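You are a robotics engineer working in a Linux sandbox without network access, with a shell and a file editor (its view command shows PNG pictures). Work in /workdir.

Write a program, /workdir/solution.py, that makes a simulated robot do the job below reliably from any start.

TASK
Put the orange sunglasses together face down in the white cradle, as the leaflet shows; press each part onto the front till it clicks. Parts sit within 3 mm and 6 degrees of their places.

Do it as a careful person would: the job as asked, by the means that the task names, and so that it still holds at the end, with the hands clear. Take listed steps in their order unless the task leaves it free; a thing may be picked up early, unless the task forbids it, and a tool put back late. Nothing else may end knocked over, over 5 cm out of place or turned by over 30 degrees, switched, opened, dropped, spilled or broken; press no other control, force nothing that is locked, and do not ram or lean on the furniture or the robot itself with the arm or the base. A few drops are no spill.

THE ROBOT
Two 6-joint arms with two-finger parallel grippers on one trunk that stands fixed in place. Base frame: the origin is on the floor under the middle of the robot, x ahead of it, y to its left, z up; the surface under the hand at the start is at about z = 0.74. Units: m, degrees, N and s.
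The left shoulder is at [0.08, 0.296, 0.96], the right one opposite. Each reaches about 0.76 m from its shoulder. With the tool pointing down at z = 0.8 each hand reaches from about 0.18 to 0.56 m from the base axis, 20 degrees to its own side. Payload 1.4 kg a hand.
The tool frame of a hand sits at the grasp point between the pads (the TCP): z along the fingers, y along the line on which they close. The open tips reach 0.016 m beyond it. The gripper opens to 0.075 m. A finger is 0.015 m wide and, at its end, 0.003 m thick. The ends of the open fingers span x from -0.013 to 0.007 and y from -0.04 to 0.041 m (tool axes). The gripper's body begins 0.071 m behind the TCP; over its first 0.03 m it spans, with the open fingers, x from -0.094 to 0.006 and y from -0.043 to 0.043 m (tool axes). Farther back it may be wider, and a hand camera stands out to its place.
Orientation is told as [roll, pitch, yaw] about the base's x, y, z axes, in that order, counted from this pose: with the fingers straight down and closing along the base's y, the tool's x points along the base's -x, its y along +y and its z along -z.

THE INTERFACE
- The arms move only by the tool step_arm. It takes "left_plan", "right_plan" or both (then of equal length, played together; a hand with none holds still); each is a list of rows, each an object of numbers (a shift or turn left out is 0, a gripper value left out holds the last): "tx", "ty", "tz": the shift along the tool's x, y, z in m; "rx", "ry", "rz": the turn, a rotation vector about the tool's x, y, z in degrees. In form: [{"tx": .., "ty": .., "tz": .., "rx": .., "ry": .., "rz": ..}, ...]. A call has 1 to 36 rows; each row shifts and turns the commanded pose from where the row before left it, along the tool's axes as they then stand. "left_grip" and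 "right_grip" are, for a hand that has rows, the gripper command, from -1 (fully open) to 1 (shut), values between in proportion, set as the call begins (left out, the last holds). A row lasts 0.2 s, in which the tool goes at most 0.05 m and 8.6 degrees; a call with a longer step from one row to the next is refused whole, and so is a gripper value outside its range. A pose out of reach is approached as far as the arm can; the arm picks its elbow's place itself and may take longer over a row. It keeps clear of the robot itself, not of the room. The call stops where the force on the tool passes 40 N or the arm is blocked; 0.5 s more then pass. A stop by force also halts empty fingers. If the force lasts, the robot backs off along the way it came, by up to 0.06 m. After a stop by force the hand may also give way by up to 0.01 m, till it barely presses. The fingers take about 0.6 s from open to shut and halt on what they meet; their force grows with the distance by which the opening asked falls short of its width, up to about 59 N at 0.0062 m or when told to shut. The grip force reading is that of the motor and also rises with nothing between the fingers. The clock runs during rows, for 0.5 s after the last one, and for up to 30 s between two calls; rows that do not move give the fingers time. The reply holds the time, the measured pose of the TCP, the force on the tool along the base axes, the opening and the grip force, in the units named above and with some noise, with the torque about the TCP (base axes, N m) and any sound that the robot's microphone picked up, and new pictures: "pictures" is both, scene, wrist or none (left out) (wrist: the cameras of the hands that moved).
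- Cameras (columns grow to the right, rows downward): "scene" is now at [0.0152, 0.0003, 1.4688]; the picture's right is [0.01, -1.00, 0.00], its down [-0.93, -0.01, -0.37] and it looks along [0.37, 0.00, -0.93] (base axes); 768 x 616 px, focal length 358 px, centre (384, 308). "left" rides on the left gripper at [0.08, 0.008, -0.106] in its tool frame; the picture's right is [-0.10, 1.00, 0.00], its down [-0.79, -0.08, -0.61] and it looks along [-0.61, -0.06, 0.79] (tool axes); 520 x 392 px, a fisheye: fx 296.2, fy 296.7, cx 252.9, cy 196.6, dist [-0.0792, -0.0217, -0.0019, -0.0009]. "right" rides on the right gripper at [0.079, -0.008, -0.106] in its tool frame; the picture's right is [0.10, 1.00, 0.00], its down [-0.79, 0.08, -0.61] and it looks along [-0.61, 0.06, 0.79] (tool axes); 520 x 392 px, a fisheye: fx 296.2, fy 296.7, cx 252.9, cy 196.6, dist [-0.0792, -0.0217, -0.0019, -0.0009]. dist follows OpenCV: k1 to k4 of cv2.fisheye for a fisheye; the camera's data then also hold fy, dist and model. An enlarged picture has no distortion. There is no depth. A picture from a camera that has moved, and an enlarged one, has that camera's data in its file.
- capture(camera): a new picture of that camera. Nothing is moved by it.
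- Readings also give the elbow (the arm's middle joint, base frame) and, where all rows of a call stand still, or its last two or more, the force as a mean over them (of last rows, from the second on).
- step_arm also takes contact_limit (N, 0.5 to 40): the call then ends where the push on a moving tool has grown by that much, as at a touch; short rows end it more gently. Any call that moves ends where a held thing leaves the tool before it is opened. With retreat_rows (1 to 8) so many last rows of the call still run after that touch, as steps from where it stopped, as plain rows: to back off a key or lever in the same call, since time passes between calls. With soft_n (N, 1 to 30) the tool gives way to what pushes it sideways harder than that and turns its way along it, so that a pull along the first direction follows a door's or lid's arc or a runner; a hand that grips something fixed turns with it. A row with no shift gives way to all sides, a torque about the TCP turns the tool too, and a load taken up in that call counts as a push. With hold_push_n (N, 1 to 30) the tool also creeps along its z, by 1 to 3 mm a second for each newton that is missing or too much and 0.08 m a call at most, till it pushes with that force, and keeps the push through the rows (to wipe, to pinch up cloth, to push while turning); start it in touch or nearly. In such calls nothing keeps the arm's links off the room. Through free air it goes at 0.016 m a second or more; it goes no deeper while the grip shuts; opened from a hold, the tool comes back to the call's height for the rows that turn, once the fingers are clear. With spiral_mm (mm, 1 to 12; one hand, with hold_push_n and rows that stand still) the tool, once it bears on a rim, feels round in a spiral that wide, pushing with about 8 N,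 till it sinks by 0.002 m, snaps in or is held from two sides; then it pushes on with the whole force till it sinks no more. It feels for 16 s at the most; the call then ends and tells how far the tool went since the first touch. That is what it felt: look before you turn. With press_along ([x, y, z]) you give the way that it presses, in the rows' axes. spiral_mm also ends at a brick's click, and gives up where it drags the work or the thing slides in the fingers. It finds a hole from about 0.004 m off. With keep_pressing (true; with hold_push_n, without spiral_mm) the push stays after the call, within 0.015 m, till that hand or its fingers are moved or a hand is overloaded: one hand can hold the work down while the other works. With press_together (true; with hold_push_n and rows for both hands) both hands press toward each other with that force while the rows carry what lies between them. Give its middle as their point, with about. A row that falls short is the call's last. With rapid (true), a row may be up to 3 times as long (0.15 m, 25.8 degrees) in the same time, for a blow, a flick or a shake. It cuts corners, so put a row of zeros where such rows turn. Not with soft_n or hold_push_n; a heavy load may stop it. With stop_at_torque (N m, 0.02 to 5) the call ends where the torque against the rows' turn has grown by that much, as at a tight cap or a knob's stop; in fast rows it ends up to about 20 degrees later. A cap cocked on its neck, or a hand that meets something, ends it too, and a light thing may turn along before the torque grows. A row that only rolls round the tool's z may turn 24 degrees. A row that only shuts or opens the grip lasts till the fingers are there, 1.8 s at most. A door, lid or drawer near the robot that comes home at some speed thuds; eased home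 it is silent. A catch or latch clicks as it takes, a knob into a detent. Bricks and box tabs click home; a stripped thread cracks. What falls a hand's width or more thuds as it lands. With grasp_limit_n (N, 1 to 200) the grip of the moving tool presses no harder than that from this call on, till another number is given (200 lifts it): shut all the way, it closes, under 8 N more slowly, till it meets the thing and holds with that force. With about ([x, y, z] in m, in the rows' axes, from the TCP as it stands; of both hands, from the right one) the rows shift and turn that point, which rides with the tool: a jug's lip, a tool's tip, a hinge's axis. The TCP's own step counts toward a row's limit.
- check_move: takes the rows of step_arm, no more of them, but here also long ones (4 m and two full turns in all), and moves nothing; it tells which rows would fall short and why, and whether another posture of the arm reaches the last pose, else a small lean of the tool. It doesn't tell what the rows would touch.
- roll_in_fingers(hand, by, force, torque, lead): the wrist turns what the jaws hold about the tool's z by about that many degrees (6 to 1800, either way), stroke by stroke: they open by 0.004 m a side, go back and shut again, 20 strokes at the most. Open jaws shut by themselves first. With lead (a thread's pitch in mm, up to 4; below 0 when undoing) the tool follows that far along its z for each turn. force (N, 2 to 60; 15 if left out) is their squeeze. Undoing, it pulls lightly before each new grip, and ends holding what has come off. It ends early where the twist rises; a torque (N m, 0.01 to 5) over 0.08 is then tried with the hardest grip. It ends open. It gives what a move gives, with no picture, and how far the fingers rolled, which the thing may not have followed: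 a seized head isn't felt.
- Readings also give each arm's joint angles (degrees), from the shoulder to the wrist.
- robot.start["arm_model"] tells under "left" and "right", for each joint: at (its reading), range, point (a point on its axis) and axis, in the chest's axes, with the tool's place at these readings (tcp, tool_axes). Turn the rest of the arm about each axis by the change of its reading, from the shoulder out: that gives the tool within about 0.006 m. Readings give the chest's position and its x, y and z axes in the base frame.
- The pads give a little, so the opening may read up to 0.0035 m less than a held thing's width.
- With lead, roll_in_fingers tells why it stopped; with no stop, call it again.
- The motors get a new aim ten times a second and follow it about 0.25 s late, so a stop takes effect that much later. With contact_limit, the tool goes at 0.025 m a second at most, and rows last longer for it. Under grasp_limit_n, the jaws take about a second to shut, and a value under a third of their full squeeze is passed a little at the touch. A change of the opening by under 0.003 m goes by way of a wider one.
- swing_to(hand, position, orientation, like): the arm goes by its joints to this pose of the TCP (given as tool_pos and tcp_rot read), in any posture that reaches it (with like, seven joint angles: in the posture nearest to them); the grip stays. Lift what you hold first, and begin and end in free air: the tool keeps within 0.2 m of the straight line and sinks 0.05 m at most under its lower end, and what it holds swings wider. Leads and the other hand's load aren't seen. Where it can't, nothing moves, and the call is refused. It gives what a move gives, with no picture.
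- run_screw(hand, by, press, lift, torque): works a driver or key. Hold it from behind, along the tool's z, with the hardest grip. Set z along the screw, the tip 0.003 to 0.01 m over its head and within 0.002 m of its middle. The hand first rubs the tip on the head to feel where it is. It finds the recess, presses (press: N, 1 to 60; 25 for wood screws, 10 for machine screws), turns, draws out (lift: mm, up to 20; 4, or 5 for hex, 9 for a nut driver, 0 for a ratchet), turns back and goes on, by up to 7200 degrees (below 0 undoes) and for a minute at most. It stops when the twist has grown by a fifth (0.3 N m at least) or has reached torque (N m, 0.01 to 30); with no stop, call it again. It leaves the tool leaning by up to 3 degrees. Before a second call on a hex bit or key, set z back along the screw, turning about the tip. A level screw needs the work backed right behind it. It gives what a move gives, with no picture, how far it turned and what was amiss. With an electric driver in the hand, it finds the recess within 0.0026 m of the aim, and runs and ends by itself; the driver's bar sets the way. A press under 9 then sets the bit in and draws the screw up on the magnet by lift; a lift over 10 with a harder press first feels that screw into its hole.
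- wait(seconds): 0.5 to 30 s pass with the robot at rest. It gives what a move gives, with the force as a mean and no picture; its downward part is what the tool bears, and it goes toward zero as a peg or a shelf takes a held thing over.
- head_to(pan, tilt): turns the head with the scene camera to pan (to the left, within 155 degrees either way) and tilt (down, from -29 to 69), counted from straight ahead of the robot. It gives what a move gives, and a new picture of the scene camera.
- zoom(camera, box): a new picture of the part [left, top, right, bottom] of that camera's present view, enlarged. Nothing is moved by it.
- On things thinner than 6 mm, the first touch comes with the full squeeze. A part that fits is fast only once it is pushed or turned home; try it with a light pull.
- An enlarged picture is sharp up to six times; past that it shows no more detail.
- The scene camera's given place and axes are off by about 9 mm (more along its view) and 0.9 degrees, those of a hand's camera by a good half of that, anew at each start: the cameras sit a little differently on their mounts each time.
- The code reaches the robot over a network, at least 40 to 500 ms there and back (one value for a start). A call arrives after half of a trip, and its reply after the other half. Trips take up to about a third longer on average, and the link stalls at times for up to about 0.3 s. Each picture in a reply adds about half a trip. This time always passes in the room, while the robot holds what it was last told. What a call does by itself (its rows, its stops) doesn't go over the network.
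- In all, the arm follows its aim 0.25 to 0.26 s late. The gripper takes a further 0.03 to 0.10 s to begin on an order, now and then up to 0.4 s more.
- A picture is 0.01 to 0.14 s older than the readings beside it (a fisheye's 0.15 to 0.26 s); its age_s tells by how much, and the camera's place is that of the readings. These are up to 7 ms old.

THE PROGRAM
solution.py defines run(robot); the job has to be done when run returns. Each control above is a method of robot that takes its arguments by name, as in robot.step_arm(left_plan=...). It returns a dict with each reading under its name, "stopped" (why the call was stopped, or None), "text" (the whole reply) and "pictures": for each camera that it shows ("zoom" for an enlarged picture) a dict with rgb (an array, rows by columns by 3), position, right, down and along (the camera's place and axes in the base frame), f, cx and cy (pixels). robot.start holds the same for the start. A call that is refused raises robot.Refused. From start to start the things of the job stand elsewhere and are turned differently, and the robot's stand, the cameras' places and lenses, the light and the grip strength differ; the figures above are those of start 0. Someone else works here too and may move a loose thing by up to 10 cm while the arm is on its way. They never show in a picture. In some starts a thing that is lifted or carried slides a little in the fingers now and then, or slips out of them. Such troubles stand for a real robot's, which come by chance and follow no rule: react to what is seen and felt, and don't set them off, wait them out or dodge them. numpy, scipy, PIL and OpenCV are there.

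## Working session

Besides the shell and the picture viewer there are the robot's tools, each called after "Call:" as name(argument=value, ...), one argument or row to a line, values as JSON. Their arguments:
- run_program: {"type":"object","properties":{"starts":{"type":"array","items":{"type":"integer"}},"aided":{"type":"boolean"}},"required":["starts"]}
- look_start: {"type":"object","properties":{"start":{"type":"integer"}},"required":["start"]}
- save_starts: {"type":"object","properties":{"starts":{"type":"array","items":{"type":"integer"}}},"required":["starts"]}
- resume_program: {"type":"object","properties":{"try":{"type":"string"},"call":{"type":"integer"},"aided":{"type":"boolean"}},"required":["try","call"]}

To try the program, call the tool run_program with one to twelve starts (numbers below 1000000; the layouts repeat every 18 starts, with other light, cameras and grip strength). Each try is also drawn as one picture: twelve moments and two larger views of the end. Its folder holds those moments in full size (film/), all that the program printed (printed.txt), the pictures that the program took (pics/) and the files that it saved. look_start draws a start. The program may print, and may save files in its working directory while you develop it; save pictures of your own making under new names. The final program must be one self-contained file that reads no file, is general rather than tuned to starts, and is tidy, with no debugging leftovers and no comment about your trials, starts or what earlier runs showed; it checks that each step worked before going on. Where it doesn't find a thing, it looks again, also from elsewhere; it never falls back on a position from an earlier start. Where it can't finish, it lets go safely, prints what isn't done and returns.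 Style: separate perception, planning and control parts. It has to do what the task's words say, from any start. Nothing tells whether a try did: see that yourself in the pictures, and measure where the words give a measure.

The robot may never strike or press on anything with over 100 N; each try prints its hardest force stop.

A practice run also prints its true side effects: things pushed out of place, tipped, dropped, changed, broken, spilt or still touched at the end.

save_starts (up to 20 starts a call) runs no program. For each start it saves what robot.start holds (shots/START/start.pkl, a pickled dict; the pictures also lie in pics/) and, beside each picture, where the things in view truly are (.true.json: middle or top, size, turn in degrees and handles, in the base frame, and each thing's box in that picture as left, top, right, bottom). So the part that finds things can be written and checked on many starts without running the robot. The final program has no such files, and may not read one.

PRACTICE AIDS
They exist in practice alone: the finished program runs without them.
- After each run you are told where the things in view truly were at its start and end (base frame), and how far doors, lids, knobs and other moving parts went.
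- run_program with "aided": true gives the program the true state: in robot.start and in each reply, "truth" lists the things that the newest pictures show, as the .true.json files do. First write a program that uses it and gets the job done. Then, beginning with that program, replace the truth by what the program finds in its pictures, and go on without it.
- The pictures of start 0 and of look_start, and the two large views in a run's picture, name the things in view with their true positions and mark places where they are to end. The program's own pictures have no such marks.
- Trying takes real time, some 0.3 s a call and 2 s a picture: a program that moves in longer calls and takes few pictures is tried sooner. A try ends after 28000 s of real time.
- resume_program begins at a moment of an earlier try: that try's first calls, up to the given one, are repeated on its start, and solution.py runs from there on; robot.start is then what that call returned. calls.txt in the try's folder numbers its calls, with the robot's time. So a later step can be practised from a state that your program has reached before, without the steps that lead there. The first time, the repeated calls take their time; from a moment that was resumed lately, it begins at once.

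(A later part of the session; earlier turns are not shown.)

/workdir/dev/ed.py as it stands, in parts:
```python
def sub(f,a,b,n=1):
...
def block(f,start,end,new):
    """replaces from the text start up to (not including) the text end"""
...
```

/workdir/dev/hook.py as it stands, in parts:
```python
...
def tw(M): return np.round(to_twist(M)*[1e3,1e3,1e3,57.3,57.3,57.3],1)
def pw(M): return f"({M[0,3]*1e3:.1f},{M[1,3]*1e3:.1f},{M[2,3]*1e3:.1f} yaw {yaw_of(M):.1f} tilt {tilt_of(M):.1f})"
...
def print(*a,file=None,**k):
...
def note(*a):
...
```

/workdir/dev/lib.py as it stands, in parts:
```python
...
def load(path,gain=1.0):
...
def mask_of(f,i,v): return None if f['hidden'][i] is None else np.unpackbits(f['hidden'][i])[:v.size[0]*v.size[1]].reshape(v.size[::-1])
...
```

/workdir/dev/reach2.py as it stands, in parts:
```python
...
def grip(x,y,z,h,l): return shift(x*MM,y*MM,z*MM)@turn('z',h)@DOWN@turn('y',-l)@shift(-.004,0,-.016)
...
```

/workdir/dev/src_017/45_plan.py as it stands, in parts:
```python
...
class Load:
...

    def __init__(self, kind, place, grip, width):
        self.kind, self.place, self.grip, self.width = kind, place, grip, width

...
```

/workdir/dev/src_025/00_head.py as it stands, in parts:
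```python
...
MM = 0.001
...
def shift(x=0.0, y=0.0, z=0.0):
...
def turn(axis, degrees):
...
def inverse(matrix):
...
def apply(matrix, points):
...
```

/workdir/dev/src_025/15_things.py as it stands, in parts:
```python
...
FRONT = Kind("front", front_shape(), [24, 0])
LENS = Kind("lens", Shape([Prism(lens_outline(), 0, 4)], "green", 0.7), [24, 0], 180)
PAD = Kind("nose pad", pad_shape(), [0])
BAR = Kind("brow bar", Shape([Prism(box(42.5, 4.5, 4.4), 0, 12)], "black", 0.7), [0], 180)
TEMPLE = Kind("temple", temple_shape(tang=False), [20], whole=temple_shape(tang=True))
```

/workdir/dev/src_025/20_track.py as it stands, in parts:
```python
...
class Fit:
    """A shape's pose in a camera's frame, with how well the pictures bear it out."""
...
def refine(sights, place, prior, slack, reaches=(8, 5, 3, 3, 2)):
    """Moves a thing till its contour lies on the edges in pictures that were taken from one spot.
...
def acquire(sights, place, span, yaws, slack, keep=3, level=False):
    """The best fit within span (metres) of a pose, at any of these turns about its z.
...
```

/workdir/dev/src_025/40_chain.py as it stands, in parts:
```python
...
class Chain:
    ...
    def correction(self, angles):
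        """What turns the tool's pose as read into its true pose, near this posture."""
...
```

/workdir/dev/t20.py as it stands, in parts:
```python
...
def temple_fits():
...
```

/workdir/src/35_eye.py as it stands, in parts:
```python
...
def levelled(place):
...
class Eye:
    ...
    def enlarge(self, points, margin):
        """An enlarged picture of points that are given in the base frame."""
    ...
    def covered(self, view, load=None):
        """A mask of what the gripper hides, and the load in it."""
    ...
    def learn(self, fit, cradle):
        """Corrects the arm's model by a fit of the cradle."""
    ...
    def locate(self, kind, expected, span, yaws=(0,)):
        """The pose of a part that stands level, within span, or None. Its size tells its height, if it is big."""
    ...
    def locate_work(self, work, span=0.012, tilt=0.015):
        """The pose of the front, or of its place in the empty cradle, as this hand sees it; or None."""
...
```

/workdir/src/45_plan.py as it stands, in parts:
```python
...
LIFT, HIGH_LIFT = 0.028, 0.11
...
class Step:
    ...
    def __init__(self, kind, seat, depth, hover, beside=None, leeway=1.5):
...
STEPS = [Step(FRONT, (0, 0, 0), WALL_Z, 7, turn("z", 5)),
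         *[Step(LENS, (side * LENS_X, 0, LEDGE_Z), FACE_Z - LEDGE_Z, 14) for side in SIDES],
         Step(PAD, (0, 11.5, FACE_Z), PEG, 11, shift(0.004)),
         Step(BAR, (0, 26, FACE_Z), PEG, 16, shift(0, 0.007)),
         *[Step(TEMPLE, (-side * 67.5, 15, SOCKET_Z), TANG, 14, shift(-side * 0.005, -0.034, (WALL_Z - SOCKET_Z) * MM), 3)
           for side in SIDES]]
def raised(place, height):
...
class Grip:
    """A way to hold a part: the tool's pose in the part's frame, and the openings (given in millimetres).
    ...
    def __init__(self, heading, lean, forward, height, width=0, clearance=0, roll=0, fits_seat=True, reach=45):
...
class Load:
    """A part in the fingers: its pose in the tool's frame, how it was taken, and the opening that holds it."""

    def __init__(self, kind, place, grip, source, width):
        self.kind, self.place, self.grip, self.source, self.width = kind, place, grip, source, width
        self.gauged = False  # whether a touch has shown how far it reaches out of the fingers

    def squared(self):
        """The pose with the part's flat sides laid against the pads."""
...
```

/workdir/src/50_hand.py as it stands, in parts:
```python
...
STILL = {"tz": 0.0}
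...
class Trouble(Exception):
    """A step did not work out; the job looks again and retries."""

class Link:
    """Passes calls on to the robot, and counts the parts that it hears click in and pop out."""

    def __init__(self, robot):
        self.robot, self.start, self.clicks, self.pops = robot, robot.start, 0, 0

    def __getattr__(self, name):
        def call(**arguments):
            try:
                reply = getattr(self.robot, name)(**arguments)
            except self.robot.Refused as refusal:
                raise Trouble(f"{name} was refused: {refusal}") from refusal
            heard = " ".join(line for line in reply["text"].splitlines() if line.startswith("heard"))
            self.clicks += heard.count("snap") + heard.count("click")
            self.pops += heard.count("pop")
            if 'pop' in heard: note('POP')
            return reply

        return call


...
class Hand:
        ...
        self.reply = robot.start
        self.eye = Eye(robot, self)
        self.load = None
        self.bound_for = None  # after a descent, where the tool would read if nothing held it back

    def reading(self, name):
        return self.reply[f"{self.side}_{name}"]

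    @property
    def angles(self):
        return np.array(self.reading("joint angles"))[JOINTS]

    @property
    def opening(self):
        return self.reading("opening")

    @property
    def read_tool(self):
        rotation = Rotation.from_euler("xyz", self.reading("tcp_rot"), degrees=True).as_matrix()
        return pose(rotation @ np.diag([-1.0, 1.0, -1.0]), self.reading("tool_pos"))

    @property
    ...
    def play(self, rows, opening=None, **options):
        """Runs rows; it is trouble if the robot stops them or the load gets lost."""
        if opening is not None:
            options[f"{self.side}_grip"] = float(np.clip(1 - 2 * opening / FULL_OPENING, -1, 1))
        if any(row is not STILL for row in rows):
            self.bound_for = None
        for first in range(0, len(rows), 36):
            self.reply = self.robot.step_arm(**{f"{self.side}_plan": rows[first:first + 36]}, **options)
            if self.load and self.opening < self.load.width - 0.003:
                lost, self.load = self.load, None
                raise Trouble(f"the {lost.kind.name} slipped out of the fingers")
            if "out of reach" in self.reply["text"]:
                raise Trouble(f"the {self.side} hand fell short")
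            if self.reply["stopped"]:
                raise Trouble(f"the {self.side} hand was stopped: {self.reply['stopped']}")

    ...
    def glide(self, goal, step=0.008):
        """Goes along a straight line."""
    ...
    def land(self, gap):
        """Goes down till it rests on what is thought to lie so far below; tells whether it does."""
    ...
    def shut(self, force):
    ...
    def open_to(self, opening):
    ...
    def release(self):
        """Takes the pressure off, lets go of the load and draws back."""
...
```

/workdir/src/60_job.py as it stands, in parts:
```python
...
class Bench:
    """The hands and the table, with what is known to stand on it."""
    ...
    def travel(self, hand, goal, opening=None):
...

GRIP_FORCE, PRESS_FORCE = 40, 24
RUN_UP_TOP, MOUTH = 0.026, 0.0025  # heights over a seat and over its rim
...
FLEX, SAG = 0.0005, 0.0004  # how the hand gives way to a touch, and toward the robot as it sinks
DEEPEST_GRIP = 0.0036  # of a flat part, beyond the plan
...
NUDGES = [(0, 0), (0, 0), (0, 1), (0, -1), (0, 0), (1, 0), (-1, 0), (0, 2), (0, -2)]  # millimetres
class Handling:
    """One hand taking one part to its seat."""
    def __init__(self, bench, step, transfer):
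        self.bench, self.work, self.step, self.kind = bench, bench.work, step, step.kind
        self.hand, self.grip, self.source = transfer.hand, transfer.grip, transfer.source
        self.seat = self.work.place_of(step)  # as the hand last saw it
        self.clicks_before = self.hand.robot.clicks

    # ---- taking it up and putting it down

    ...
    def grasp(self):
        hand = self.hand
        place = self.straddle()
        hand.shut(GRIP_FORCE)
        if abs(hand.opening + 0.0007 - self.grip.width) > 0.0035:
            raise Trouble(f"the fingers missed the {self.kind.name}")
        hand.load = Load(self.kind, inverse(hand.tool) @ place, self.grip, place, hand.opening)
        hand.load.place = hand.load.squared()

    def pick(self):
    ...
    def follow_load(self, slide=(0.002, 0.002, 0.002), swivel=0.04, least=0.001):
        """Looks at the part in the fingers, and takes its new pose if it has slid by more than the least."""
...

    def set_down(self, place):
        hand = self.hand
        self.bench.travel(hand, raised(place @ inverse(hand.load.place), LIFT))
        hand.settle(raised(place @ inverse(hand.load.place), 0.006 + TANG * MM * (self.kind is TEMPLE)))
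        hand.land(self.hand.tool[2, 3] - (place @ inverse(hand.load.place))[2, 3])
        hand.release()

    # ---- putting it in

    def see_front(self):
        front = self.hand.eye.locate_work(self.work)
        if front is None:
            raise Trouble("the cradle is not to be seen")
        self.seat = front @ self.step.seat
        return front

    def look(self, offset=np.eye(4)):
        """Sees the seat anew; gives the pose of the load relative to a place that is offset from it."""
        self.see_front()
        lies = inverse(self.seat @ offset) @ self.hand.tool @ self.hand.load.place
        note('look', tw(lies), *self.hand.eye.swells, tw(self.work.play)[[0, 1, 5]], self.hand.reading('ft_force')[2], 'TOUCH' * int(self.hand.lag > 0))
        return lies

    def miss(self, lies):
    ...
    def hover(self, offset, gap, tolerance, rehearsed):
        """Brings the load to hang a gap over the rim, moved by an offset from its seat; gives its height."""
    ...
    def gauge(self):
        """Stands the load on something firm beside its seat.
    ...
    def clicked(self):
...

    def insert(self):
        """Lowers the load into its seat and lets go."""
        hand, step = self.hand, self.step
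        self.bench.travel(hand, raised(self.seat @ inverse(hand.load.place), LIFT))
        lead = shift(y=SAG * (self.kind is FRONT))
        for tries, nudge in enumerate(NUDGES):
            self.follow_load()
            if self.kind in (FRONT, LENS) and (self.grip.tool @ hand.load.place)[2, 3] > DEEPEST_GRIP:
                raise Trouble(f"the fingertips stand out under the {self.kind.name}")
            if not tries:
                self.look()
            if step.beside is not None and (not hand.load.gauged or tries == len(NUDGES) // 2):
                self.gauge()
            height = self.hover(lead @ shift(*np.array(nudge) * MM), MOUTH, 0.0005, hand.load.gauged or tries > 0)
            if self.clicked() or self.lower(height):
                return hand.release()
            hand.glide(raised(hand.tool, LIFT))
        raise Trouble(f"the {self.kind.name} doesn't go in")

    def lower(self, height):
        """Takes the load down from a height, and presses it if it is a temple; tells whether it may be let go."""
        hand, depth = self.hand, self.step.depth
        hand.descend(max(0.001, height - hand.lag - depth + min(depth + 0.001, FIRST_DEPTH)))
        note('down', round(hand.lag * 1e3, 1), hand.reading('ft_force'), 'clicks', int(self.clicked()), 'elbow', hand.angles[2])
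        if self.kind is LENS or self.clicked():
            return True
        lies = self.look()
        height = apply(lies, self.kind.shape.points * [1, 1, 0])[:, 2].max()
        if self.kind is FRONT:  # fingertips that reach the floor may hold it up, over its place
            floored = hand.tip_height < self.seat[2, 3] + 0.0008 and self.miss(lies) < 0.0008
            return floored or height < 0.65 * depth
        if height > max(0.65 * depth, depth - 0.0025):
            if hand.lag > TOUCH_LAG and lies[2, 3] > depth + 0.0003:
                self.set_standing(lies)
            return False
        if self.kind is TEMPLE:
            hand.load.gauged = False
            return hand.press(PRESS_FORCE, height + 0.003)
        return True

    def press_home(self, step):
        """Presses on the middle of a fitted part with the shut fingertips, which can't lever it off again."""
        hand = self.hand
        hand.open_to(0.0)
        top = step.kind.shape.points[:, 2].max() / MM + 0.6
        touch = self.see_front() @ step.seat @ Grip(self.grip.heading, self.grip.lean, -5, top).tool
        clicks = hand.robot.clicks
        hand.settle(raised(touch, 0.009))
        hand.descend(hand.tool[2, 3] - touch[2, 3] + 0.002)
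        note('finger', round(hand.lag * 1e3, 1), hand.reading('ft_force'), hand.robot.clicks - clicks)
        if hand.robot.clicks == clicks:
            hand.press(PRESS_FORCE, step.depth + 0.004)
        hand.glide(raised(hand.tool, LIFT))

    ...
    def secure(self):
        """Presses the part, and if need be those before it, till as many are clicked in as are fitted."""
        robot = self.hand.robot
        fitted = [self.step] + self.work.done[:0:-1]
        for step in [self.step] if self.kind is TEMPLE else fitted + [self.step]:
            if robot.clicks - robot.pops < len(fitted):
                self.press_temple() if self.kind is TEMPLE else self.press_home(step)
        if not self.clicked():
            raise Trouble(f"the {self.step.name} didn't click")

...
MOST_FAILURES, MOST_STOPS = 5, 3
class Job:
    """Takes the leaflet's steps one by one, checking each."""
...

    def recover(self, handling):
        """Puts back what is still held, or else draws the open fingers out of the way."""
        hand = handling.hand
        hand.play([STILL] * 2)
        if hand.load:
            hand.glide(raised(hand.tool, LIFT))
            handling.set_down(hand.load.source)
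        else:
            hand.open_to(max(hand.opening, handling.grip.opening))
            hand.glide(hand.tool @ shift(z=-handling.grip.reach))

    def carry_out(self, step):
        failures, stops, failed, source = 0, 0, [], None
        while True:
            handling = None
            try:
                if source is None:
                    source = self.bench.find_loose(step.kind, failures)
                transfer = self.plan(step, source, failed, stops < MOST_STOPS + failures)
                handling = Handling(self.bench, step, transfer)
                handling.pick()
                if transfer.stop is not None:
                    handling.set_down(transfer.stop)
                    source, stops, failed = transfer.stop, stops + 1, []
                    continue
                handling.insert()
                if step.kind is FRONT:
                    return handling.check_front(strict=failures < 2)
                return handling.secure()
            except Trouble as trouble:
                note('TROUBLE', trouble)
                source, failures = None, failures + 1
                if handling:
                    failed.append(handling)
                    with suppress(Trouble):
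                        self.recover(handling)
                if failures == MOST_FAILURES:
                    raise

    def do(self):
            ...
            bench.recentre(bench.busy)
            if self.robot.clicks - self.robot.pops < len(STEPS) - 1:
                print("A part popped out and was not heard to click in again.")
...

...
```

View /workdir/pics/t1.png

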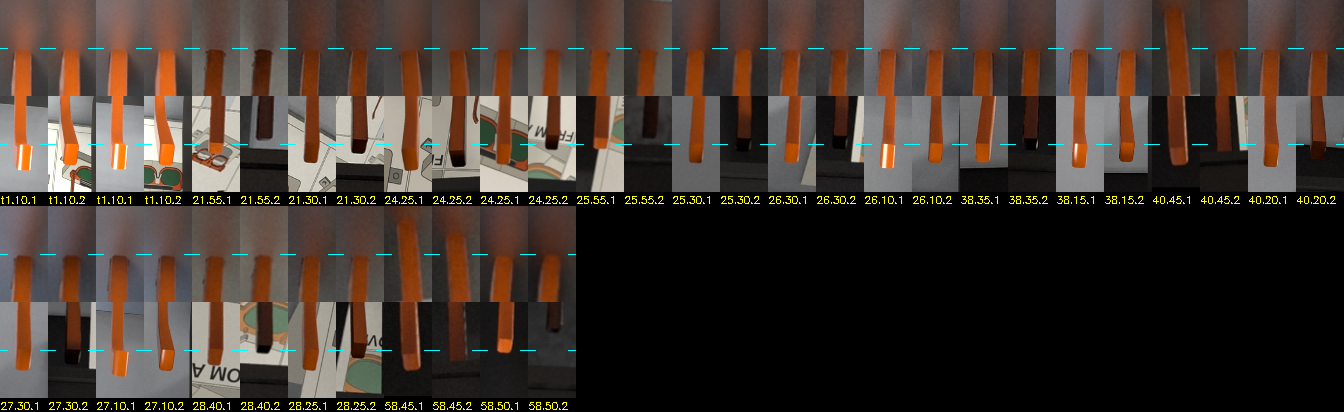

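```bash
cd /workdir && cat > dev/t21.py <<'EOF'
exec(open('/workdir/dev/t20.py').read().split("if __name__")[0])
corr=np.eye(4);last=None
for run,i,k,lean,f,v in temple_fits():
    if k==0: corr=np.eye(4);print()
    h=mask_of(f,0,v);S=[(TEMPLE.shape,v,h)]
    prior=f['prior']@corr
    span=[0.025,0.006,0.004][min(k,2)]
    slack=(0.02,0.02,0.004 if k<2 else 0.001,0.01,0.01,0.02)
    a=acquire(S,prior,span,(0,),slack[:2]+(0.0003,)+slack[3:],level=True)
    b=refine(S,a.place,prior,slack,(48,32,16,8,5,3,3,2))
    d=inverse(f['place'])@b.place;corr=shift(*d[:3,3])
    cam=inverse(b.place)[:3,3]
    print(run,lean,k,'old',tw(inverse(f['prior'])@f['place'])[:3],'new',tw(inverse(prior)@b.place),'new-old',tw(d)[:3],round(f['support'],2),round(b.support,2),np.round(b.swells*1e3,2),'dG',round(-d[1,3]*cam[2]/cam[1]*1e3,1))
EOF
python3 dev/t21.py
```

```text
023_start1 10 0 old [-0.3 -0.8  0. ] new [-0.2 -0.9  0.2 -0.3  0.4  0.8] new-old [ 0.1 -0.1  0.2] 0.89 0.9 [-0.21] dG -0.1
023_start1 10 1 old [-0.6 -0.1  0. ] new [-0.6  0.1 -0.6 -0.3  0.6  1.2] new-old [-0.   0.2 -0.4] 0.76 0.76 [-0.29] dG 0.4
023_start1 10 2 old [ 0.5 -1.3  0. ] new [ 0.5 -1.2  0.1 -0.3  0.4 -0.4] new-old [-0.   0.2 -0.3] 0.75 0.74 [-0.31] dG 0.4
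023_start1 10 3 old [ 0.3 -0.2  0. ] new [ 0.3 -0.3  0.2 -0.3  0.5 -0.1] new-old [-0.   0.1 -0.2] 0.78 0.78 [-0.3] dG 0.2

023_start1 10 0 old [ 3.4 -4.1  0. ] new [ 3.4 -4.3  0.6 -0.5 -0.5  0.7] new-old [ 0.  -0.2  0.6] 0.87 0.87 [-0.16] dG -0.6
023_start1 10 1 old [ 0.8 -0.3  0. ] new [ 0.8 -0.3 -0.1 -0.5 -0.4  0.4] new-old [ 0.  -0.2  0.5] 0.78 0.78 [-0.24] dG -0.5
023_start1 10 2 old [-1.7 -0.3 -0. ] new [-1.6 -0.5  0.2 -0.3 -0.4  0.3] new-old [ 0.1 -0.4  0.7] 0.74 0.73 [-0.36] dG -0.8
023_start1 10 3 old [ 0.8 -0.2  0. ] new [ 0.8 -0.2  0.1 -0.1 -0.4 -0. ] new-old [ 0.1 -0.4  0.7] 0.84 0.86 [-0.31] dG -0.8

023_start1 30 0 old [-26.8 -26.4   0. ] new [-27.6 -15.6  -0.4   0.   -0.   -0. ] new-old [-0.8 10.8 -0.4] 0.04 0.05 [0.] dG 14.5

024_start21 55 0 old [-3.3 -2.4  0. ] new [-3.3 -2.3 -0.1  0.  -0.9  0.2] new-old [-0.   0.1 -0.1] 1.0 1.0 [-0.18] dG 0.1
024_start21 55 1 old [ 0.5 -0.6 -0. ] new [ 0.7 -7.7  4.   0.  -1.  -0.1] new-old [ 0.3 -7.   4. ] 0.99 0.92 [-0.19] dG -4.0
024_start21 55 2 old [-0.8 -1.5 -0. ] new [-0.7 -1.  -0.5  0.  -1.   0.6] new-old [ 0.4 -6.5  3.5] 1.0 1.0 [-0.22] dG -3.2

024_start21 30 0 old [-3.4  0.7 -0. ] new [-3.4  1.4 -0.9 -0.1 -0.1  0.3] new-old [-0.   0.8 -0.8] 1.0 1.0 [-0.24] dG 0.9
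024_start21 30 1 old [ 0.3 -0.2 -0. ] new [ 0.3  0.1 -0.4 -0.  -0.1 -0.1] new-old [-0.   1.  -1.2] 0.99 0.99 [-0.16] dG 1.2
024_start21 30 2 old [-1.5 -2.4 -0. ] new [-1.6 -2.1 -0.2  0.  -0.2  0.3] new-old [-0.1  1.4 -1.4] 1.0 0.98 [-0.21] dG 1.4

025_start24 25 0 old [ 0.9  2.2 -0. ] new [ 0.7  0.7  2.2 -0.2 -0.  -0. ] new-old [-0.1 -1.5  2.2] 0.89 0.91 [-0.21] dG -2.1
025_start24 25 1 old [-0.2  0.4  0. ] new [-0.2 -0.1  0.8 -0.2 -0.1  0.6] new-old [-0.2 -2.   3. ] 0.85 0.84 [-0.32] dG -2.9
025_start24 25 2 old [ 0.9 -0.4 -0. ] new [ 0.8 -0.6 -0.3  0.  -0.1  0. ] new-old [-0.3 -2.2  2.8] 0.88 0.89 [-0.22] dG -2.7

025_start24 25 0 old [-2.3 -1.7  0. ] new [-2.3 -1.1 -0.7 -0.2  1.9  1.3] new-old [-0.   0.6 -0.7] 0.94 0.94 [-0.28] dG 0.8
025_start24 25 1 old [-0.2  1.   0. ] new [-0.2  0.6  0.6 -0.2  2.   1.1] new-old [-0.   0.2 -0.2] 0.98 0.98 [-0.24] dG 0.2
025_start24 25 2 old [ 4.   0.9 -0. ] new [ 4.   1.1 -0.2 -0.   1.9  0.5] new-old [-0.   0.4 -0.4] 0.99 0.99 [-0.17] dG 0.4
025_start24 25 3 old [0.1 0.1 0. ] new [ 0.1  0.2 -0.1 -0.3  1.8  0.3] new-old [-0.1  0.5 -0.6] 0.9 0.91 [-0.32] dG 0.6

025_start25 55 0 old [-5.5 -4.  -0. ] new [-5.6 -2.1 -1.1  0.   0.1  0.9] new-old [-0.1  2.  -1.1] 0.96 0.98 [-0.13] dG 1.1
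025_start25 55 1 old [ 1.6 -1.6 -0. ] new [ 1.6 -0.3 -0.7  0.   0.   0.2] new-old [-0.   3.2 -1.8] 0.93 0.97 [-0.09] dG 1.8
025_start25 55 2 old [ 0.6  1.  -0. ] new [ 0.6  1.6 -0.1 -0.  -0.  -0.1] new-old [-0.1  3.9 -1.9] 0.96 0.96 [-0.11] dG 1.9
025_start25 55 3 old [ 0.1  0.1 -0. ] new [ 0.   0.4 -0.2 -0.  -0.1 -0.1] new-old [-0.1  4.2 -2.1] 0.98 0.98 [-0.12] dG 2.0

025_start25 30 0 old [-6.5 -6.7 -0. ] new [-6.6 -5.6 -1.3 -0.1  0.1  0.8] new-old [-0.   1.1 -1.3] 1.0 1.0 [-0.2] dG 1.3
025_start25 30 1 old [ 1.6 -0.2 -0. ] new [ 1.6 -0.  -0.2 -0.1  0.1 -0.2] new-old [-0.   1.3 -1.4] 0.99 1.0 [-0.13] dG 1.5
025_start25 30 2 old [-2.2 -0.1 -0. ] new [-2.3  0.2 -0.2 -0.   0.1  0.1] new-old [-0.1  1.6 -1.6] 1.0 1.0 [-0.16] dG 1.6
025_start25 30 3 old [-0.1  0.1 -0. ] new [-0.   0.2 -0.1 -0.   0.1 -0. ] new-old [-0.1  1.7 -1.7] 1.0 1.0 [-0.13] dG 1.7

025_start26 30 0 old [ 3.9 -6.5 -0. ] new [ 3.9 -6.  -0.6 -0.1 -0.7  0.7] new-old [-0.   0.5 -0.6] 1.0 1.0 [-0.17] dG 0.6
025_start26 30 1 old [-0.2 -0.8 -0. ] new [-0.2 -0.6 -0.2 -0.1 -0.7  0.7] new-old [-0.   0.7 -0.8] 0.98 0.98 [-0.16] dG 0.8
025_start26 30 2 old [-0.7 -0.8 -0. ] new [-0.8 -0.5 -0.2  0.  -0.7 -0. ] new-old [-0.  1. -1.] 1.0 1.0 [-0.21] dG 1.0

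025_start26 10 0 old [ 5.  -5.4  0. ] new [ 5.  -5.5  0.3 -0.3 -0.8  0.7] new-old [ 0.  -0.1  0.3] 0.96 0.96 [-0.18] dG -0.3
025_start26 10 1 old [-0.8 -0.5  0. ] new [-0.8 -0.7  0.4 -0.3 -0.6  0.1] new-old [ 0.  -0.3  0.6] 0.98 0.98 [-0.18] dG -0.7
025_start26 10 2 old [-1.7 -1.9 -0. ] new [-1.8 -1.2 -1.2  0.6 -0.5  0.2] new-old [-0.   0.3 -0.5] 0.97 0.99 [-0.23] dG 0.6
025_start26 10 3 old [-0.5  0.3 -0. ] new [-0.5  0.5 -0.4  0.2 -0.5 -0.1] new-old [-0.   0.5 -0.9] 1.0 1.0 [-0.21] dG 0.9

025_start38 35 0 old [ 4.1  2.6 -0. ] new [ 4.1  3.3 -0.7  0.1  0.3  1.3] new-old [-0.   0.7 -0.6] 0.79 0.8 [0.05] dG 0.7
025_start38 35 1 old [ 1.  -0.3 -0. ] new [ 1.  -0.7  0.3  0.  -0.1  3.1] new-old [ 0.   0.3 -0.3] 0.84 0.83 [-0.07] dG 0.3
025_start38 35 2 old [-0.4 -0.1 -0. ] new [-0.4 -0.  -0.1 -0.  -0.2  1.3] new-old [-0.   0.4 -0.4] 0.97 0.97 [-0.15] dG 0.4

025_start38 15 0 old [ 6.3 -0.1  0. ] new [ 6.3  0.  -0.3 -0.1 -0.4  1.3] new-old [-0.   0.2 -0.3] 0.96 0.97 [-0.15] dG 0.3
025_start38 15 1 old [-0.7 -0.8  0. ] new [-0.7 -0.9  0.2 -0.3 -0.3  0.6] new-old [-0.   0.1 -0.1] 0.99 0.99 [-0.19] dG 0.1
025_start38 15 2 old [-0.6 -0.7 -0.1] new [-0.7 -0.5 -0.5  0.2 -0.2  0.3] new-old [-0.   0.3 -0.6] 0.96 0.97 [-0.28] dG 0.6
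025_start38 15 3 old [ 0.5 -0.3 -0. ] new [ 0.5 -0.  -0.4  0.2 -0.3 -0.3] new-old [-0.   0.6 -0.9] 0.99 0.99 [-0.2] dG 0.9

025_start40 45 0 old [6.7 7.8 0. ] new [ 6.4  2.7  4.5 -0.2 -0.6  0.4] new-old [-0.3 -5.1  4.5] 0.98 0.99 [-0.21] dG -4.3
025_start40 45 1 old [ 0.5 17.2  0. ] new [ 0.2 -0.7  1.3 -0.1 -0.8  0.9] new-old [ -1.  -23.1   5.7] 0.91 0.95 [-0.21] dG -18.4
025_start40 45 2 old [  1.1 -18.8   0. ] new [ 1.8 -1.8 -0.1  0.  -0.7 -0.3] new-old [-0.1 -6.1  5.6] 1.0 1.0 [-0.12] dG -5.5
025_start40 45 3 old [-0.9  0.5 -0. ] new [-1.2 -1.  -0.2 -0.  -0.7 -0.7] new-old [-0.4 -7.6  5.4] 0.85 0.94 [-0.19] dG -5.3
025_start40 45 4 old [0.9 0.9 0. ] new [ 1.   1.6 -0.1 -0.  -0.9 -0.4] new-old [-0.2 -6.9  5.3] 0.99 1.0 [-0.12] dG -5.2

025_start40 20 0 old [ 5.9 -1.7  0. ] new [ 5.9 -1.9  0.3 -0.2 -0.1  0.7] new-old [ 0.  -0.2  0.3] 1.0 1.0 [-0.13] dG -0.3
025_start40 20 1 old [ 0.2 -0.5  0. ] new [ 0.2 -0.6  0.1 -0.2  0.   0.4] new-old [ 0.  -0.3  0.4] 0.91 0.91 [-0.26] dG -0.5
025_start40 20 2 old [-0.3 -0.  -0. ] new [-0.3  0.1 -0.3 -0.   0.1 -0.1] new-old [ 0.  -0.1  0.2] 1.0 1.0 [-0.32] dG -0.2

026_start27 30 0 old [-0.8  2.1  0. ] new [-0.8  1.8  0.3 -0.1 -0.1  0.1] new-old [ 0.  -0.2  0.3] 0.85 0.85 [-0.26] dG -0.3
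026_start27 30 1 old [-0.1  0.2  0. ] new [-0.1  0.3 -0.1 -0.1  0.  -0.4] new-old [ 0.  -0.2  0.2] 0.97 0.97 [-0.21] dG -0.2
026_start27 30 2 old [ 2.3 -1.5 -0. ] new [ 2.3 -1.4 -0.2  0.  -0.1  0.3] new-old [-0.  0. -0.] 0.96 0.95 [-0.14] dG 0.0
026_start27 30 3 old [-0.1 -0.3 -0. ] new [-0.2 -0.  -0.3  0.  -0.1  0.5] new-old [-0.   0.2 -0.3] 0.87 0.87 [-0.22] dG 0.3

026_start27 10 0 old [ 0.2 -1.5  0. ] new [ 0.2 -1.4 -0.2 -0.4 -0.   1.6] new-old [-0.   0.1 -0.2] 0.81 0.81 [-0.3] dG 0.2
026_start27 10 1 old [-0.  -0.3  0. ] new [-0.  -0.4  0.1 -0.3  0.1  1. ] new-old [-0.   0.1 -0.1] 0.75 0.76 [-0.27] dG 0.1
026_start27 10 2 old [ 0.9 -1.3 -0. ] new [ 0.9 -1.3 -0.1 -0.   0.  -0.5] new-old [-0.   0.1 -0.2] 0.84 0.83 [-0.36] dG 0.1

026_start28 40 0 old [-0. -3. -0.] new [-0.1 -2.  -0.8  0.  -0.6  0.2] new-old [-0.1  1.  -0.8] 0.98 0.99 [-0.25] dG 0.9
026_start28 40 1 old [-0.3 -0.5 -0.1] new [-0.3 -0.6 -0.  -0.  -0.4 -0.2] new-old [-0.   0.9 -0.8] 0.94 0.94 [-0.25] dG 0.9
026_start28 40 2 old [-0.7  0.1 -0. ] new [-0.8  0.4 -0.2  0.1 -0.5  0.4] new-old [-0.1  1.2 -1. ] 0.94 0.96 [-0.14] dG 0.9

026_start28 25 0 old [-5.2 -2.3 -0. ] new [-5.2 -1.5 -0.9 -0.1  0.2  0.6] new-old [-0.1  0.8 -0.9] 0.91 0.9 [-0.3] dG 1.1
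026_start28 25 1 old [-0.2  1.1 -0. ] new [-0.2  1.   0.2 -0.2  0.2 -0. ] new-old [-0.   0.6 -0.7] 0.92 0.91 [-0.32] dG 0.8
026_start28 25 2 old [-1.8 -1.2 -0. ] new [-1.9 -1.  -0.4  0.   0.2  0.7] new-old [-0.1  0.8 -1.1] 0.77 0.81 [-0.17] dG 1.0
026_start28 25 3 old [ 1.9 -0.1 -0. ] new [ 2.   0.  -0.1  0.   0.2  0. ] new-old [-0.1  0.9 -1.2] 0.76 0.81 [-0.11] dG 1.1

027_start58 45 0 old [1.9 3.7 0. ] new [ 1.7 -0.2  3.2 -0.2 -0.8 -0.1] new-old [-0.2 -3.9  3.2] 0.94 0.93 [-0.22] dG -3.1
027_start58 45 1 old [ 1.8 16.4  0. ] new [ 1.  -0.9  1.6 -0.1 -1.  -0.1] new-old [ -1.  -21.2   4.7] 0.95 0.98 [-0.24] dG -15.9
027_start58 45 2 old [ 1.2 -7.4  0. ] new [ 1.3 -1.3 -0.2 -0.1 -0.9 -0.9] new-old [ -0.7 -15.1   4.6] 0.92 0.96 [-0.18] dG -11.6
027_start58 45 3 old [0.5 6.4 0. ] new [-0.8 -0.6 -0.3 -0.1 -0.9 -0.9] new-old [ -1.7 -22.2   4.3] 0.96 0.95 [-0.27] dG -15.6
027_start58 45 4 old [-0.1 -2.3  0. ] new [ 0.4  0.5 -0.2 -0.1 -0.9 -0.6] new-old [ -1.  -19.3   4.1] 0.94 0.92 [-0.19] dG -14.1

027_start58 50 0 old [-0.1 -6.6 -0. ] new [-0.2 -3.1 -2.9  0.   0.1  0.2] new-old [-0.1  3.5 -2.9] 0.97 1.0 [-0.11] dG 2.9
027_start58 50 1 old [ 0.  -2.4 -0. ] new [-0.1 -0.7 -1.3  0.   0.   0.2] new-old [-0.2  5.2 -4.2] 0.91 1.0 [-0.13] dG 4.1
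027_start58 50 2 old [ 0.5  2.4 -0. ] new [ 0.4  2.8 -0.   0.   0.1  0.3] new-old [-0.2  5.6 -4.1] 1.0 1.0 [-0.01] dG 4.1
027_start58 50 3 old [ 0.3  0.5 -0. ] new [ 0.1  0.2 -0.1 -0.   0.1  0.4] new-old [-0.3  5.4 -4.2] 1.0 1.0 [-0.06] dG 4.1

027_start58 25 0 old [ 9.2 19.9  0.2] new [ 9.1 18.6  1.7 -0.  -2.4  0.2] new-old [-0.1 -1.3  1.6] 0.19 0.19 [0.09] dG -1.5

027_start58 30 0 old [-0.3  2.   0.1] new [-0.3  2.2  0.1 -0.  -1.7  0. ] new-old [-0.   0.2 -0. ] 0.45 0.44 [0.] dG 0.2
```

```bash
cd /workdir && python3 dev/fits.py 027_start45 392 86 87 88 90 91 95
```

```text
(no output)
```

View /workdir/pics/t1.png

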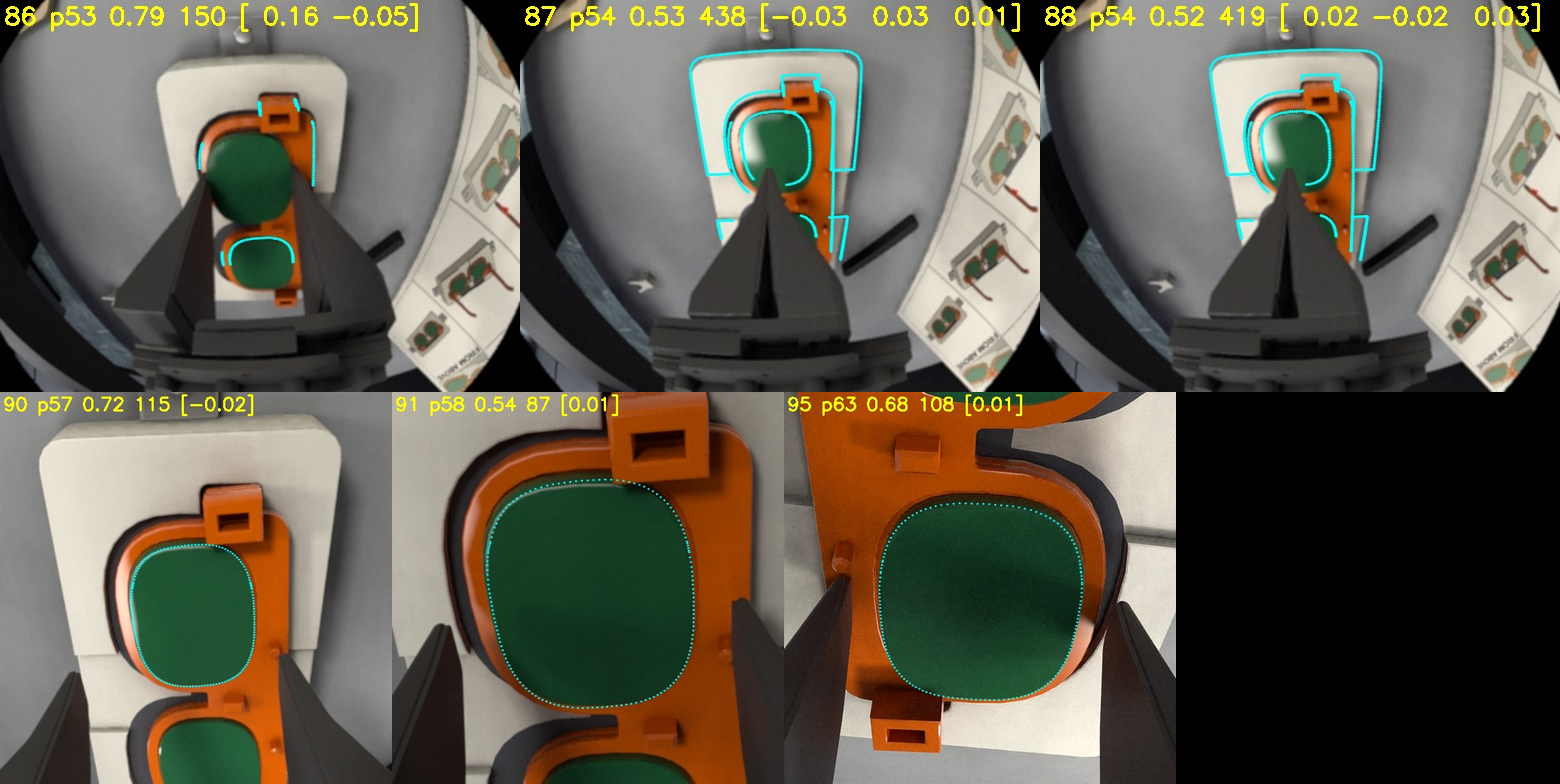

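```bash
cd /workdir && cp -r src dev/src_027 && cat dev/ed.py && cat > /tmp/e1.py <<'EOF'
exec(open('/workdir/dev/ed.py').read())
block('35_eye.py','    def locate(self, kind','    def locate_work(','''    def locate(self, kind, expected, span, yaws=(0,)):
        """The pose of a part that stands level, within span, or None. Its size tells its height, if it is big."""
        view = self.enlarge(apply(expected, kind.shape.points), span + 0.008)
        sights, expected = [(kind.shape, view, self.covered(view))], inverse(self.camera) @ expected
        slack = [0.02, 0.02, 0.0003 if kind in (PAD, TEMPLE) else 0.004, 0.01, 0.01, 0.02 if kind is TEMPLE else 0.3]
        fit = acquire(sights, expected, span, yaws, slack, level=True)
        if kind is TEMPLE:  # its long sides fit anywhere along it, so its two ends are sought far and wide
            slack[2] = 0.004 if span > 0.005 else 0.001
            by_ends = refine(sights, fit.place, expected, slack, (48, 32, 16, 8, 5, 3, 3, 2))
            fit = by_ends if by_ends.support > fit.support - 0.035 else fit
        note('locate', round(fit.support, 2), fit.count, pw(self.camera @ fit.place))
        least = 0.55 if span > 0.01 else 0.33 if kind is PAD else 0.45  # colours fade in the hand's shadow
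        return self.camera @ fit.place if fit.support > least and fit.count > 40 else None

    def fit_work(self, view, work, hidden, span, tilt):
        """The fit of the cradle with what is in it or, if that has moved, of its walls alone; or None.

        It corrects the arm's model, too.
        """
        expected = inverse(self.camera) @ work.cradle
        slack = (0.02, 0.02, 0.003 + span / 4, tilt, tilt, 0.2)
        yaws = (0,) if span < 0.02 else (-8, -4, 0, 4, 8)
        for count in (3, 1) if work.done else (1,):
            sights = work.sights(view, expected, hidden)[:count]
            rough = acquire(sights[1:] + sights[:1], expected, span, yaws, slack, len(yaws) // 2 + 1)
            fit = refine(work.sights(view, rough.place, hidden)[:count], rough.place, expected, slack, (4, 3, 2, 2))
            note(None, self, (round(fit.support, 2), tw(inverse(expected) @ fit.place)))
            if fit.support > (0.7 if count > 1 else 0.55) and fit.count > 80:
                self.learn(fit, work.cradle)
                return fit
        return None

''')
EOF
python3 /tmp/e1.py; grep -h " look " runs/02[5-7]*/log.txt | sed -E 's/.*\] ([01]\.[0-9]+) \[.*\] ([01]\.[0-9]+) ([01]\.[0-9]+) \[.*/\1 \2 \3/' | grep -E '^[01]' | awk '{a[int($1*20)]++; b[int($2*20)]++; c[int($3*20)]++} END{for(i=6;i<=20;i++)print i/20,a[i],b[i],c[i]}'
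```

```text
def sub(f,a,b,n=1):
    f=f if '/' in f else [g for g in __import__('glob').glob('/workdir/src/*.py') if f in g][0]
    s=open(f).read();assert s.count(a)>=1,(f,a[:80]);open(f,'w').write(s.replace(a,b) if n==0 else s.replace(a,b,n))
def block(f,start,end,new):
    """replaces from the text start up to (not including) the text end"""
    f=f if '/' in f else [g for g in __import__('glob').glob('/workdir/src/*.py') if f in g][0]
    s=open(f).read();i=s.index(start);j=len(s) if end is None else s.index(end,i+1);open(f,'w').write(s[:i]+new+s[j:])
0.3   
0.35  1 
0.4  1 
0.45  1 
0.5  1 
0.55  2 2
0.6 3 7 2
0.65 3 9 9
0.7 11 9 16
0.75 13 22 59
0.8 45 14 104
0.85 131 37 78
0.9 145 44 75
0.95 96 212 101
1  87 1
```

```bash
cd /workdir && cat > /tmp/e2.py <<'EOF'
exec(open('/workdir/dev/ed.py').read())
block('35_eye.py','        for count in (3, 1) if work.done','    def locate_work(','''        best = Fit(expected)
        for count in (3, 1) if work.done else (1,):
            if best.support < 0.7:
                sights = work.sights(view, expected, hidden)[:count]
                rough = acquire(sights[1:] + sights[:1], expected, span, yaws, slack, len(yaws) // 2 + 1).place
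                fit = refine(work.sights(view, rough, hidden)[:count], rough, expected, slack, (4, 3, 2, 2))
                best = fit if fit.support > best.support and fit.count > 80 else best
        note(None, self, (round(best.support, 2), tw(inverse(expected) @ best.place)))
        if best.support < 0.55:
            return None
        self.learn(best, work.cradle)
        return best

''')
sub('50_hand.py','''class Link:''','''class Unseen(Trouble):
    """The cradle was not made out in a picture."""


class Link:''')
sub('50_hand.py','''            if self.load and self.opening < self.load.width - 0.003:''','''            if self.load and self.opening < max(self.load.width - 0.003, 0.4 * self.load.width):''')
sub('50_hand.py','''    def __getattr__(self, name):
        def call(''','''    @property
    def fastened(self):
        return self.clicks - self.pops

    def __getattr__(self, name):
        def call(''')
sub('60_job.py','GRIP_FORCE, PRESS_FORCE = 40, 24','GRIP_FORCE, TEMPLE_GRIP_FORCE, PRESS_FORCE = 40, 55, 24')
sub('60_job.py','hand.shut(GRIP_FORCE)','hand.shut(TEMPLE_GRIP_FORCE if self.kind is TEMPLE else GRIP_FORCE)')
sub('60_job.py','''        hand.load = Load(self.kind, inverse(hand.tool) @ place, self.grip, place, hand.opening)
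        hand.load.place = hand.load.squared()
''','''        hand.load = Load(self.kind, inverse(hand.tool) @ place, self.grip, hand.opening)
        self.taken_from = hand.angles, hand.read_tool @ hand.load.place
        hand.load.place = hand.load.squared()
''')
sub('60_job.py','''        self.clicks_before = self.hand.robot.clicks
''','''        self.clicks_before = self.hand.robot.clicks
        self.taken_from = None  # the arm's posture and the part's pose, as read, when it was gripped
''')
sub('45_plan.py','''    def __init__(self, kind, place, grip, source, width):
        self.kind, self.place, self.grip, self.source, self.width = kind, place, grip, source, width''','''    def __init__(self, kind, place, grip, width):
        self.kind, self.place, self.grip, self.width = kind, place, grip, width''')
sub('60_job.py','''    # ---- putting it in

    def see_front(self):
        front = self.hand.eye.locate_work(self.work)
        if front is None:
            raise Trouble("the cradle is not to be seen")
        self.seat = front @ self.step.seat
        return front
''','''    def give_up(self):
        """Puts back what is still held and loose, or else draws the open fingers out of the way."""
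        hand = self.hand
        hand.play([STILL] * 2)
        if hand.load and self.clicked():
            hand.release()
        elif hand.load:
            angles, place = self.taken_from
            hand.glide(raised(hand.tool, LIFT))
            self.set_down(hand.chain.correction(angles) @ place)
        else:
            hand.open_to(max(hand.opening, self.grip.opening))
            hand.glide(hand.tool @ shift(z=-self.grip.reach))

    # ---- putting it in

    def see_front(self, span=0.012):
        front = self.hand.eye.locate_work(self.work, span)
        if front is None:
            raise Unseen("the cradle is not to be seen")
        self.seat = front @ self.step.seat
''')
block('60_job.py','    def insert(self):','    def lower(self','''    def insert(self):
        """Lowers the load into its seat and lets go."""
        hand, step = self.hand, self.step
        self.bench.travel(hand, raised(self.seat @ inverse(hand.load.place), LIFT))
        lead, span = shift(y=SAG * (self.kind is FRONT)), 0.012
        for tries, nudge in enumerate(NUDGES):
            self.follow_load()
            if self.kind in (FRONT, LENS) and (self.grip.tool @ hand.load.place)[2, 3] > DEEPEST_GRIP:
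                raise Trouble(f"the fingertips stand out under the {self.kind.name}")
            try:
                if span:
                    self.see_front(span)
                if step.beside is not None and (not hand.load.gauged or tries == len(NUDGES) // 2):
                    self.gauge()
                height = self.hover(lead @ shift(*np.array(nudge) * MM), MOUTH, 0.0005, hand.load.gauged or tries > 0)
                entered, span = self.clicked() or self.lower(height), None
            except Unseen:
                note('note', 'unseen')
                entered, span = self.clicked(), 0.03
            if entered:
                return hand.release()
            hand.glide(raised(self.seat @ inverse(hand.load.place), LIFT + step.depth))
        raise Trouble(f"the {self.kind.name} doesn't go in")

''')
sub('60_job.py','''            hand.glide(raised(self.seat @ inverse(hand.load.place), LIFT + step.depth))
        raise''','''            hand.glide(raised(hand.tool, LIFT + (self.seat - hand.tool @ hand.load.place)[2, 3] + step.depth))
        raise''')
sub('60_job.py','''        top = step.kind.shape.points[:, 2].max() / MM + 0.6
        touch = self.see_front() @ step.seat @ Grip(self.grip.heading, self.grip.lean, -5, top).tool
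''','''        with suppress(Unseen):
            self.see_front()
        top = step.kind.shape.points[:, 2].max() / MM + 0.6
        touch = self.seat @ inverse(self.step.seat) @ step.seat @ Grip(self.grip.heading, self.grip.lean, -5, top).tool
''')
sub('60_job.py','if robot.clicks - robot.pops < len(fitted):','if robot.fastened < len(fitted):')
sub('60_job.py','if self.robot.clicks - self.robot.pops < len(STEPS) - 1:','if self.robot.fastened < len(STEPS) - 1:')
block('60_job.py','    def recover(self, handling):','    def carry_out(','')
sub('60_job.py','''        failures, stops, failed, source = 0, 0, [], None
        while True:''','''        failures, stops, failed, source = 0, 0, [], None
        fastened = self.robot.fastened
        while self.robot.fastened <= fastened:''')
sub('60_job.py','self.recover(handling)','handling.give_up()')
sub('60_job.py','''                if failures == MOST_FAILURES:
                    raise''','''                if failures == MOST_FAILURES and self.robot.fastened <= fastened:
                    raise''')
EOF
python3 /tmp/e2.py; cat > dev/x_askew.py <<'EOF'

STEPS[:]=[s for s in STEPS if s.kind not in (PAD,)]
_insert=Handling.insert
def _ins(self):
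    if self.kind is not FRONT: return _insert(self)
    hand=self.hand
    self.bench.travel(hand, raised(self.seat @ inverse(hand.load.place), LIFT));self.follow_load();self.look()
    off=shift(0.003,0.005)@turn('z',4)
    h=self.hover(off,0.0045,0.0015,False);hand.land(h-self.step.depth);self.work.play=levelled(off@self.look(off));hand.release()
Handling.insert=_ins
Handling.check_front=lambda self,strict:None
_co=Job.carry_out
def _c(self,step):
    if step.kind is not BAR:_co(self,step)
Job.carry_out=_c
_rec=Bench.recentre
def _re(self,hand):
    self.work.done=[s for s in self.work.done if s.kind is not BAR];_rec(self,hand)
Bench.recentre=_re
EOF
sed -i 's/^STEPS\[:\]=.*//; s/if step.kind is not BAR:_co(self,step)/if step.kind not in (BAR,PAD):_co(self,step)/; s/if s.kind is not BAR\]/if s.kind not in (BAR,PAD)]/' dev/x_askew.py
cat >> dev/x_askew.py <<'EOF'
_sec=Handling.secure
def _s(self):
    if self.kind is not TEMPLE:_sec(self)
Handling.secure=_s
EOF
./build.sh dev/x_askew.py
```

```text
2072 solution.py
```

Call:
run_program(
  starts=[58,7],
  aided=true,
)

```text
start 58: the program ran to its end; ended at 514 s after 250 calls; force stops 0; side effects: none; picture: runs/028_start58/film.png
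truly, at the start (base frame, m): frame front middle [0.485, 0.251, 0.771], turned -56.0 degrees; sun lens middle [0.252, 0.279, 0.766], turned -88.0 degrees; sun lens middle [0.256, 0.189, 0.766], turned -88.0 degrees; nose pad middle [0.348, -0.143, 0.746], turned 25.0 degrees; brow bar middle [0.547, 0.054, 0.746], turned 73.0 degrees; temple arm middle [0.48, -0.109, 0.82], turned -84.0 degrees; temple arm middle [0.487, -0.169, 0.82], turned -84.0 degrees; lens holder middle [0.254, 0.234, 0.752], turned -88.0 degrees; frame rest middle [0.483, 0.249, 0.752], turned -56.0 degrees; leaflet middle [0.71, 0.139, 0.873], turned -81.0 degrees; temple holder middle [0.492, -0.138, 0.75], turned -84.0 degrees
truly, at the end (base frame, m): frame front middle [0.41, 0.101, 0.769], turned -89.0 degrees; sun lens middle [0.408, 0.066, 0.767], turned 90.0 degrees; sun lens middle [0.407, 0.135, 0.767], turned -89.0 degrees; nose pad middle [0.348, -0.143, 0.746], turned 25.0 degrees; brow bar middle [0.547, 0.054, 0.746], turned 73.0 degrees; temple arm middle [0.413, 0.168, 0.836], turned -88.0 degrees; temple arm middle [0.414, 0.033, 0.836], turned -90.0 degrees; lens holder middle [0.254, 0.234, 0.752], turned -88.0 degrees; frame rest middle [0.483, 0.249, 0.752], turned -56.0 degrees

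start 7: the program ran to its end; ended at 868 s after 404 calls; force stops 0; side effects: none; picture: runs/028_start7/film.png
truly, at the start (base frame, m): frame front middle [0.612, 0.302, 0.771], turned -73.0 degrees; sun lens middle [0.502, 0.377, 0.766], turned -101.0 degrees; sun lens middle [0.484, 0.289, 0.766], turned -101.0 degrees; nose pad middle [0.608, -0.051, 0.746], turned -75.0 degrees; brow bar middle [0.419, -0.011, 0.746], turned 122.0 degrees; temple arm middle [0.456, -0.183, 0.82], turned -79.0 degrees; temple arm middle [0.467, -0.242, 0.82], turned -79.0 degrees; lens holder middle [0.493, 0.333, 0.752], turned -101.0 degrees; temple holder middle [0.47, -0.211, 0.75], turned -79.0 degrees; head block middle [0.467, 0.8, 0.766], turned -90.0 degrees
truly, at the end (base frame, m): frame front middle [0.512, 0.05, 0.771], turned -88.0 degrees; sun lens middle [0.51, 0.015, 0.769], turned 92.0 degrees; sun lens middle [0.508, 0.084, 0.768], turned 93.0 degrees; nose pad middle [0.608, -0.051, 0.746], turned -75.0 degrees; brow bar middle [0.419, -0.011, 0.746], turned 122.0 degrees; temple arm middle [0.509, 0.117, 0.838], turned -86.0 degrees; temple arm middle [0.514, -0.018, 0.839], turned -88.0 degrees; lens holder middle [0.493, 0.333, 0.752], turned -101.0 degrees; head block middle [0.467, 0.8, 0.766], turned -90.0 degrees; temple holder middle [0.47, -0.211, 0.75], turned -79.0 degrees
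```

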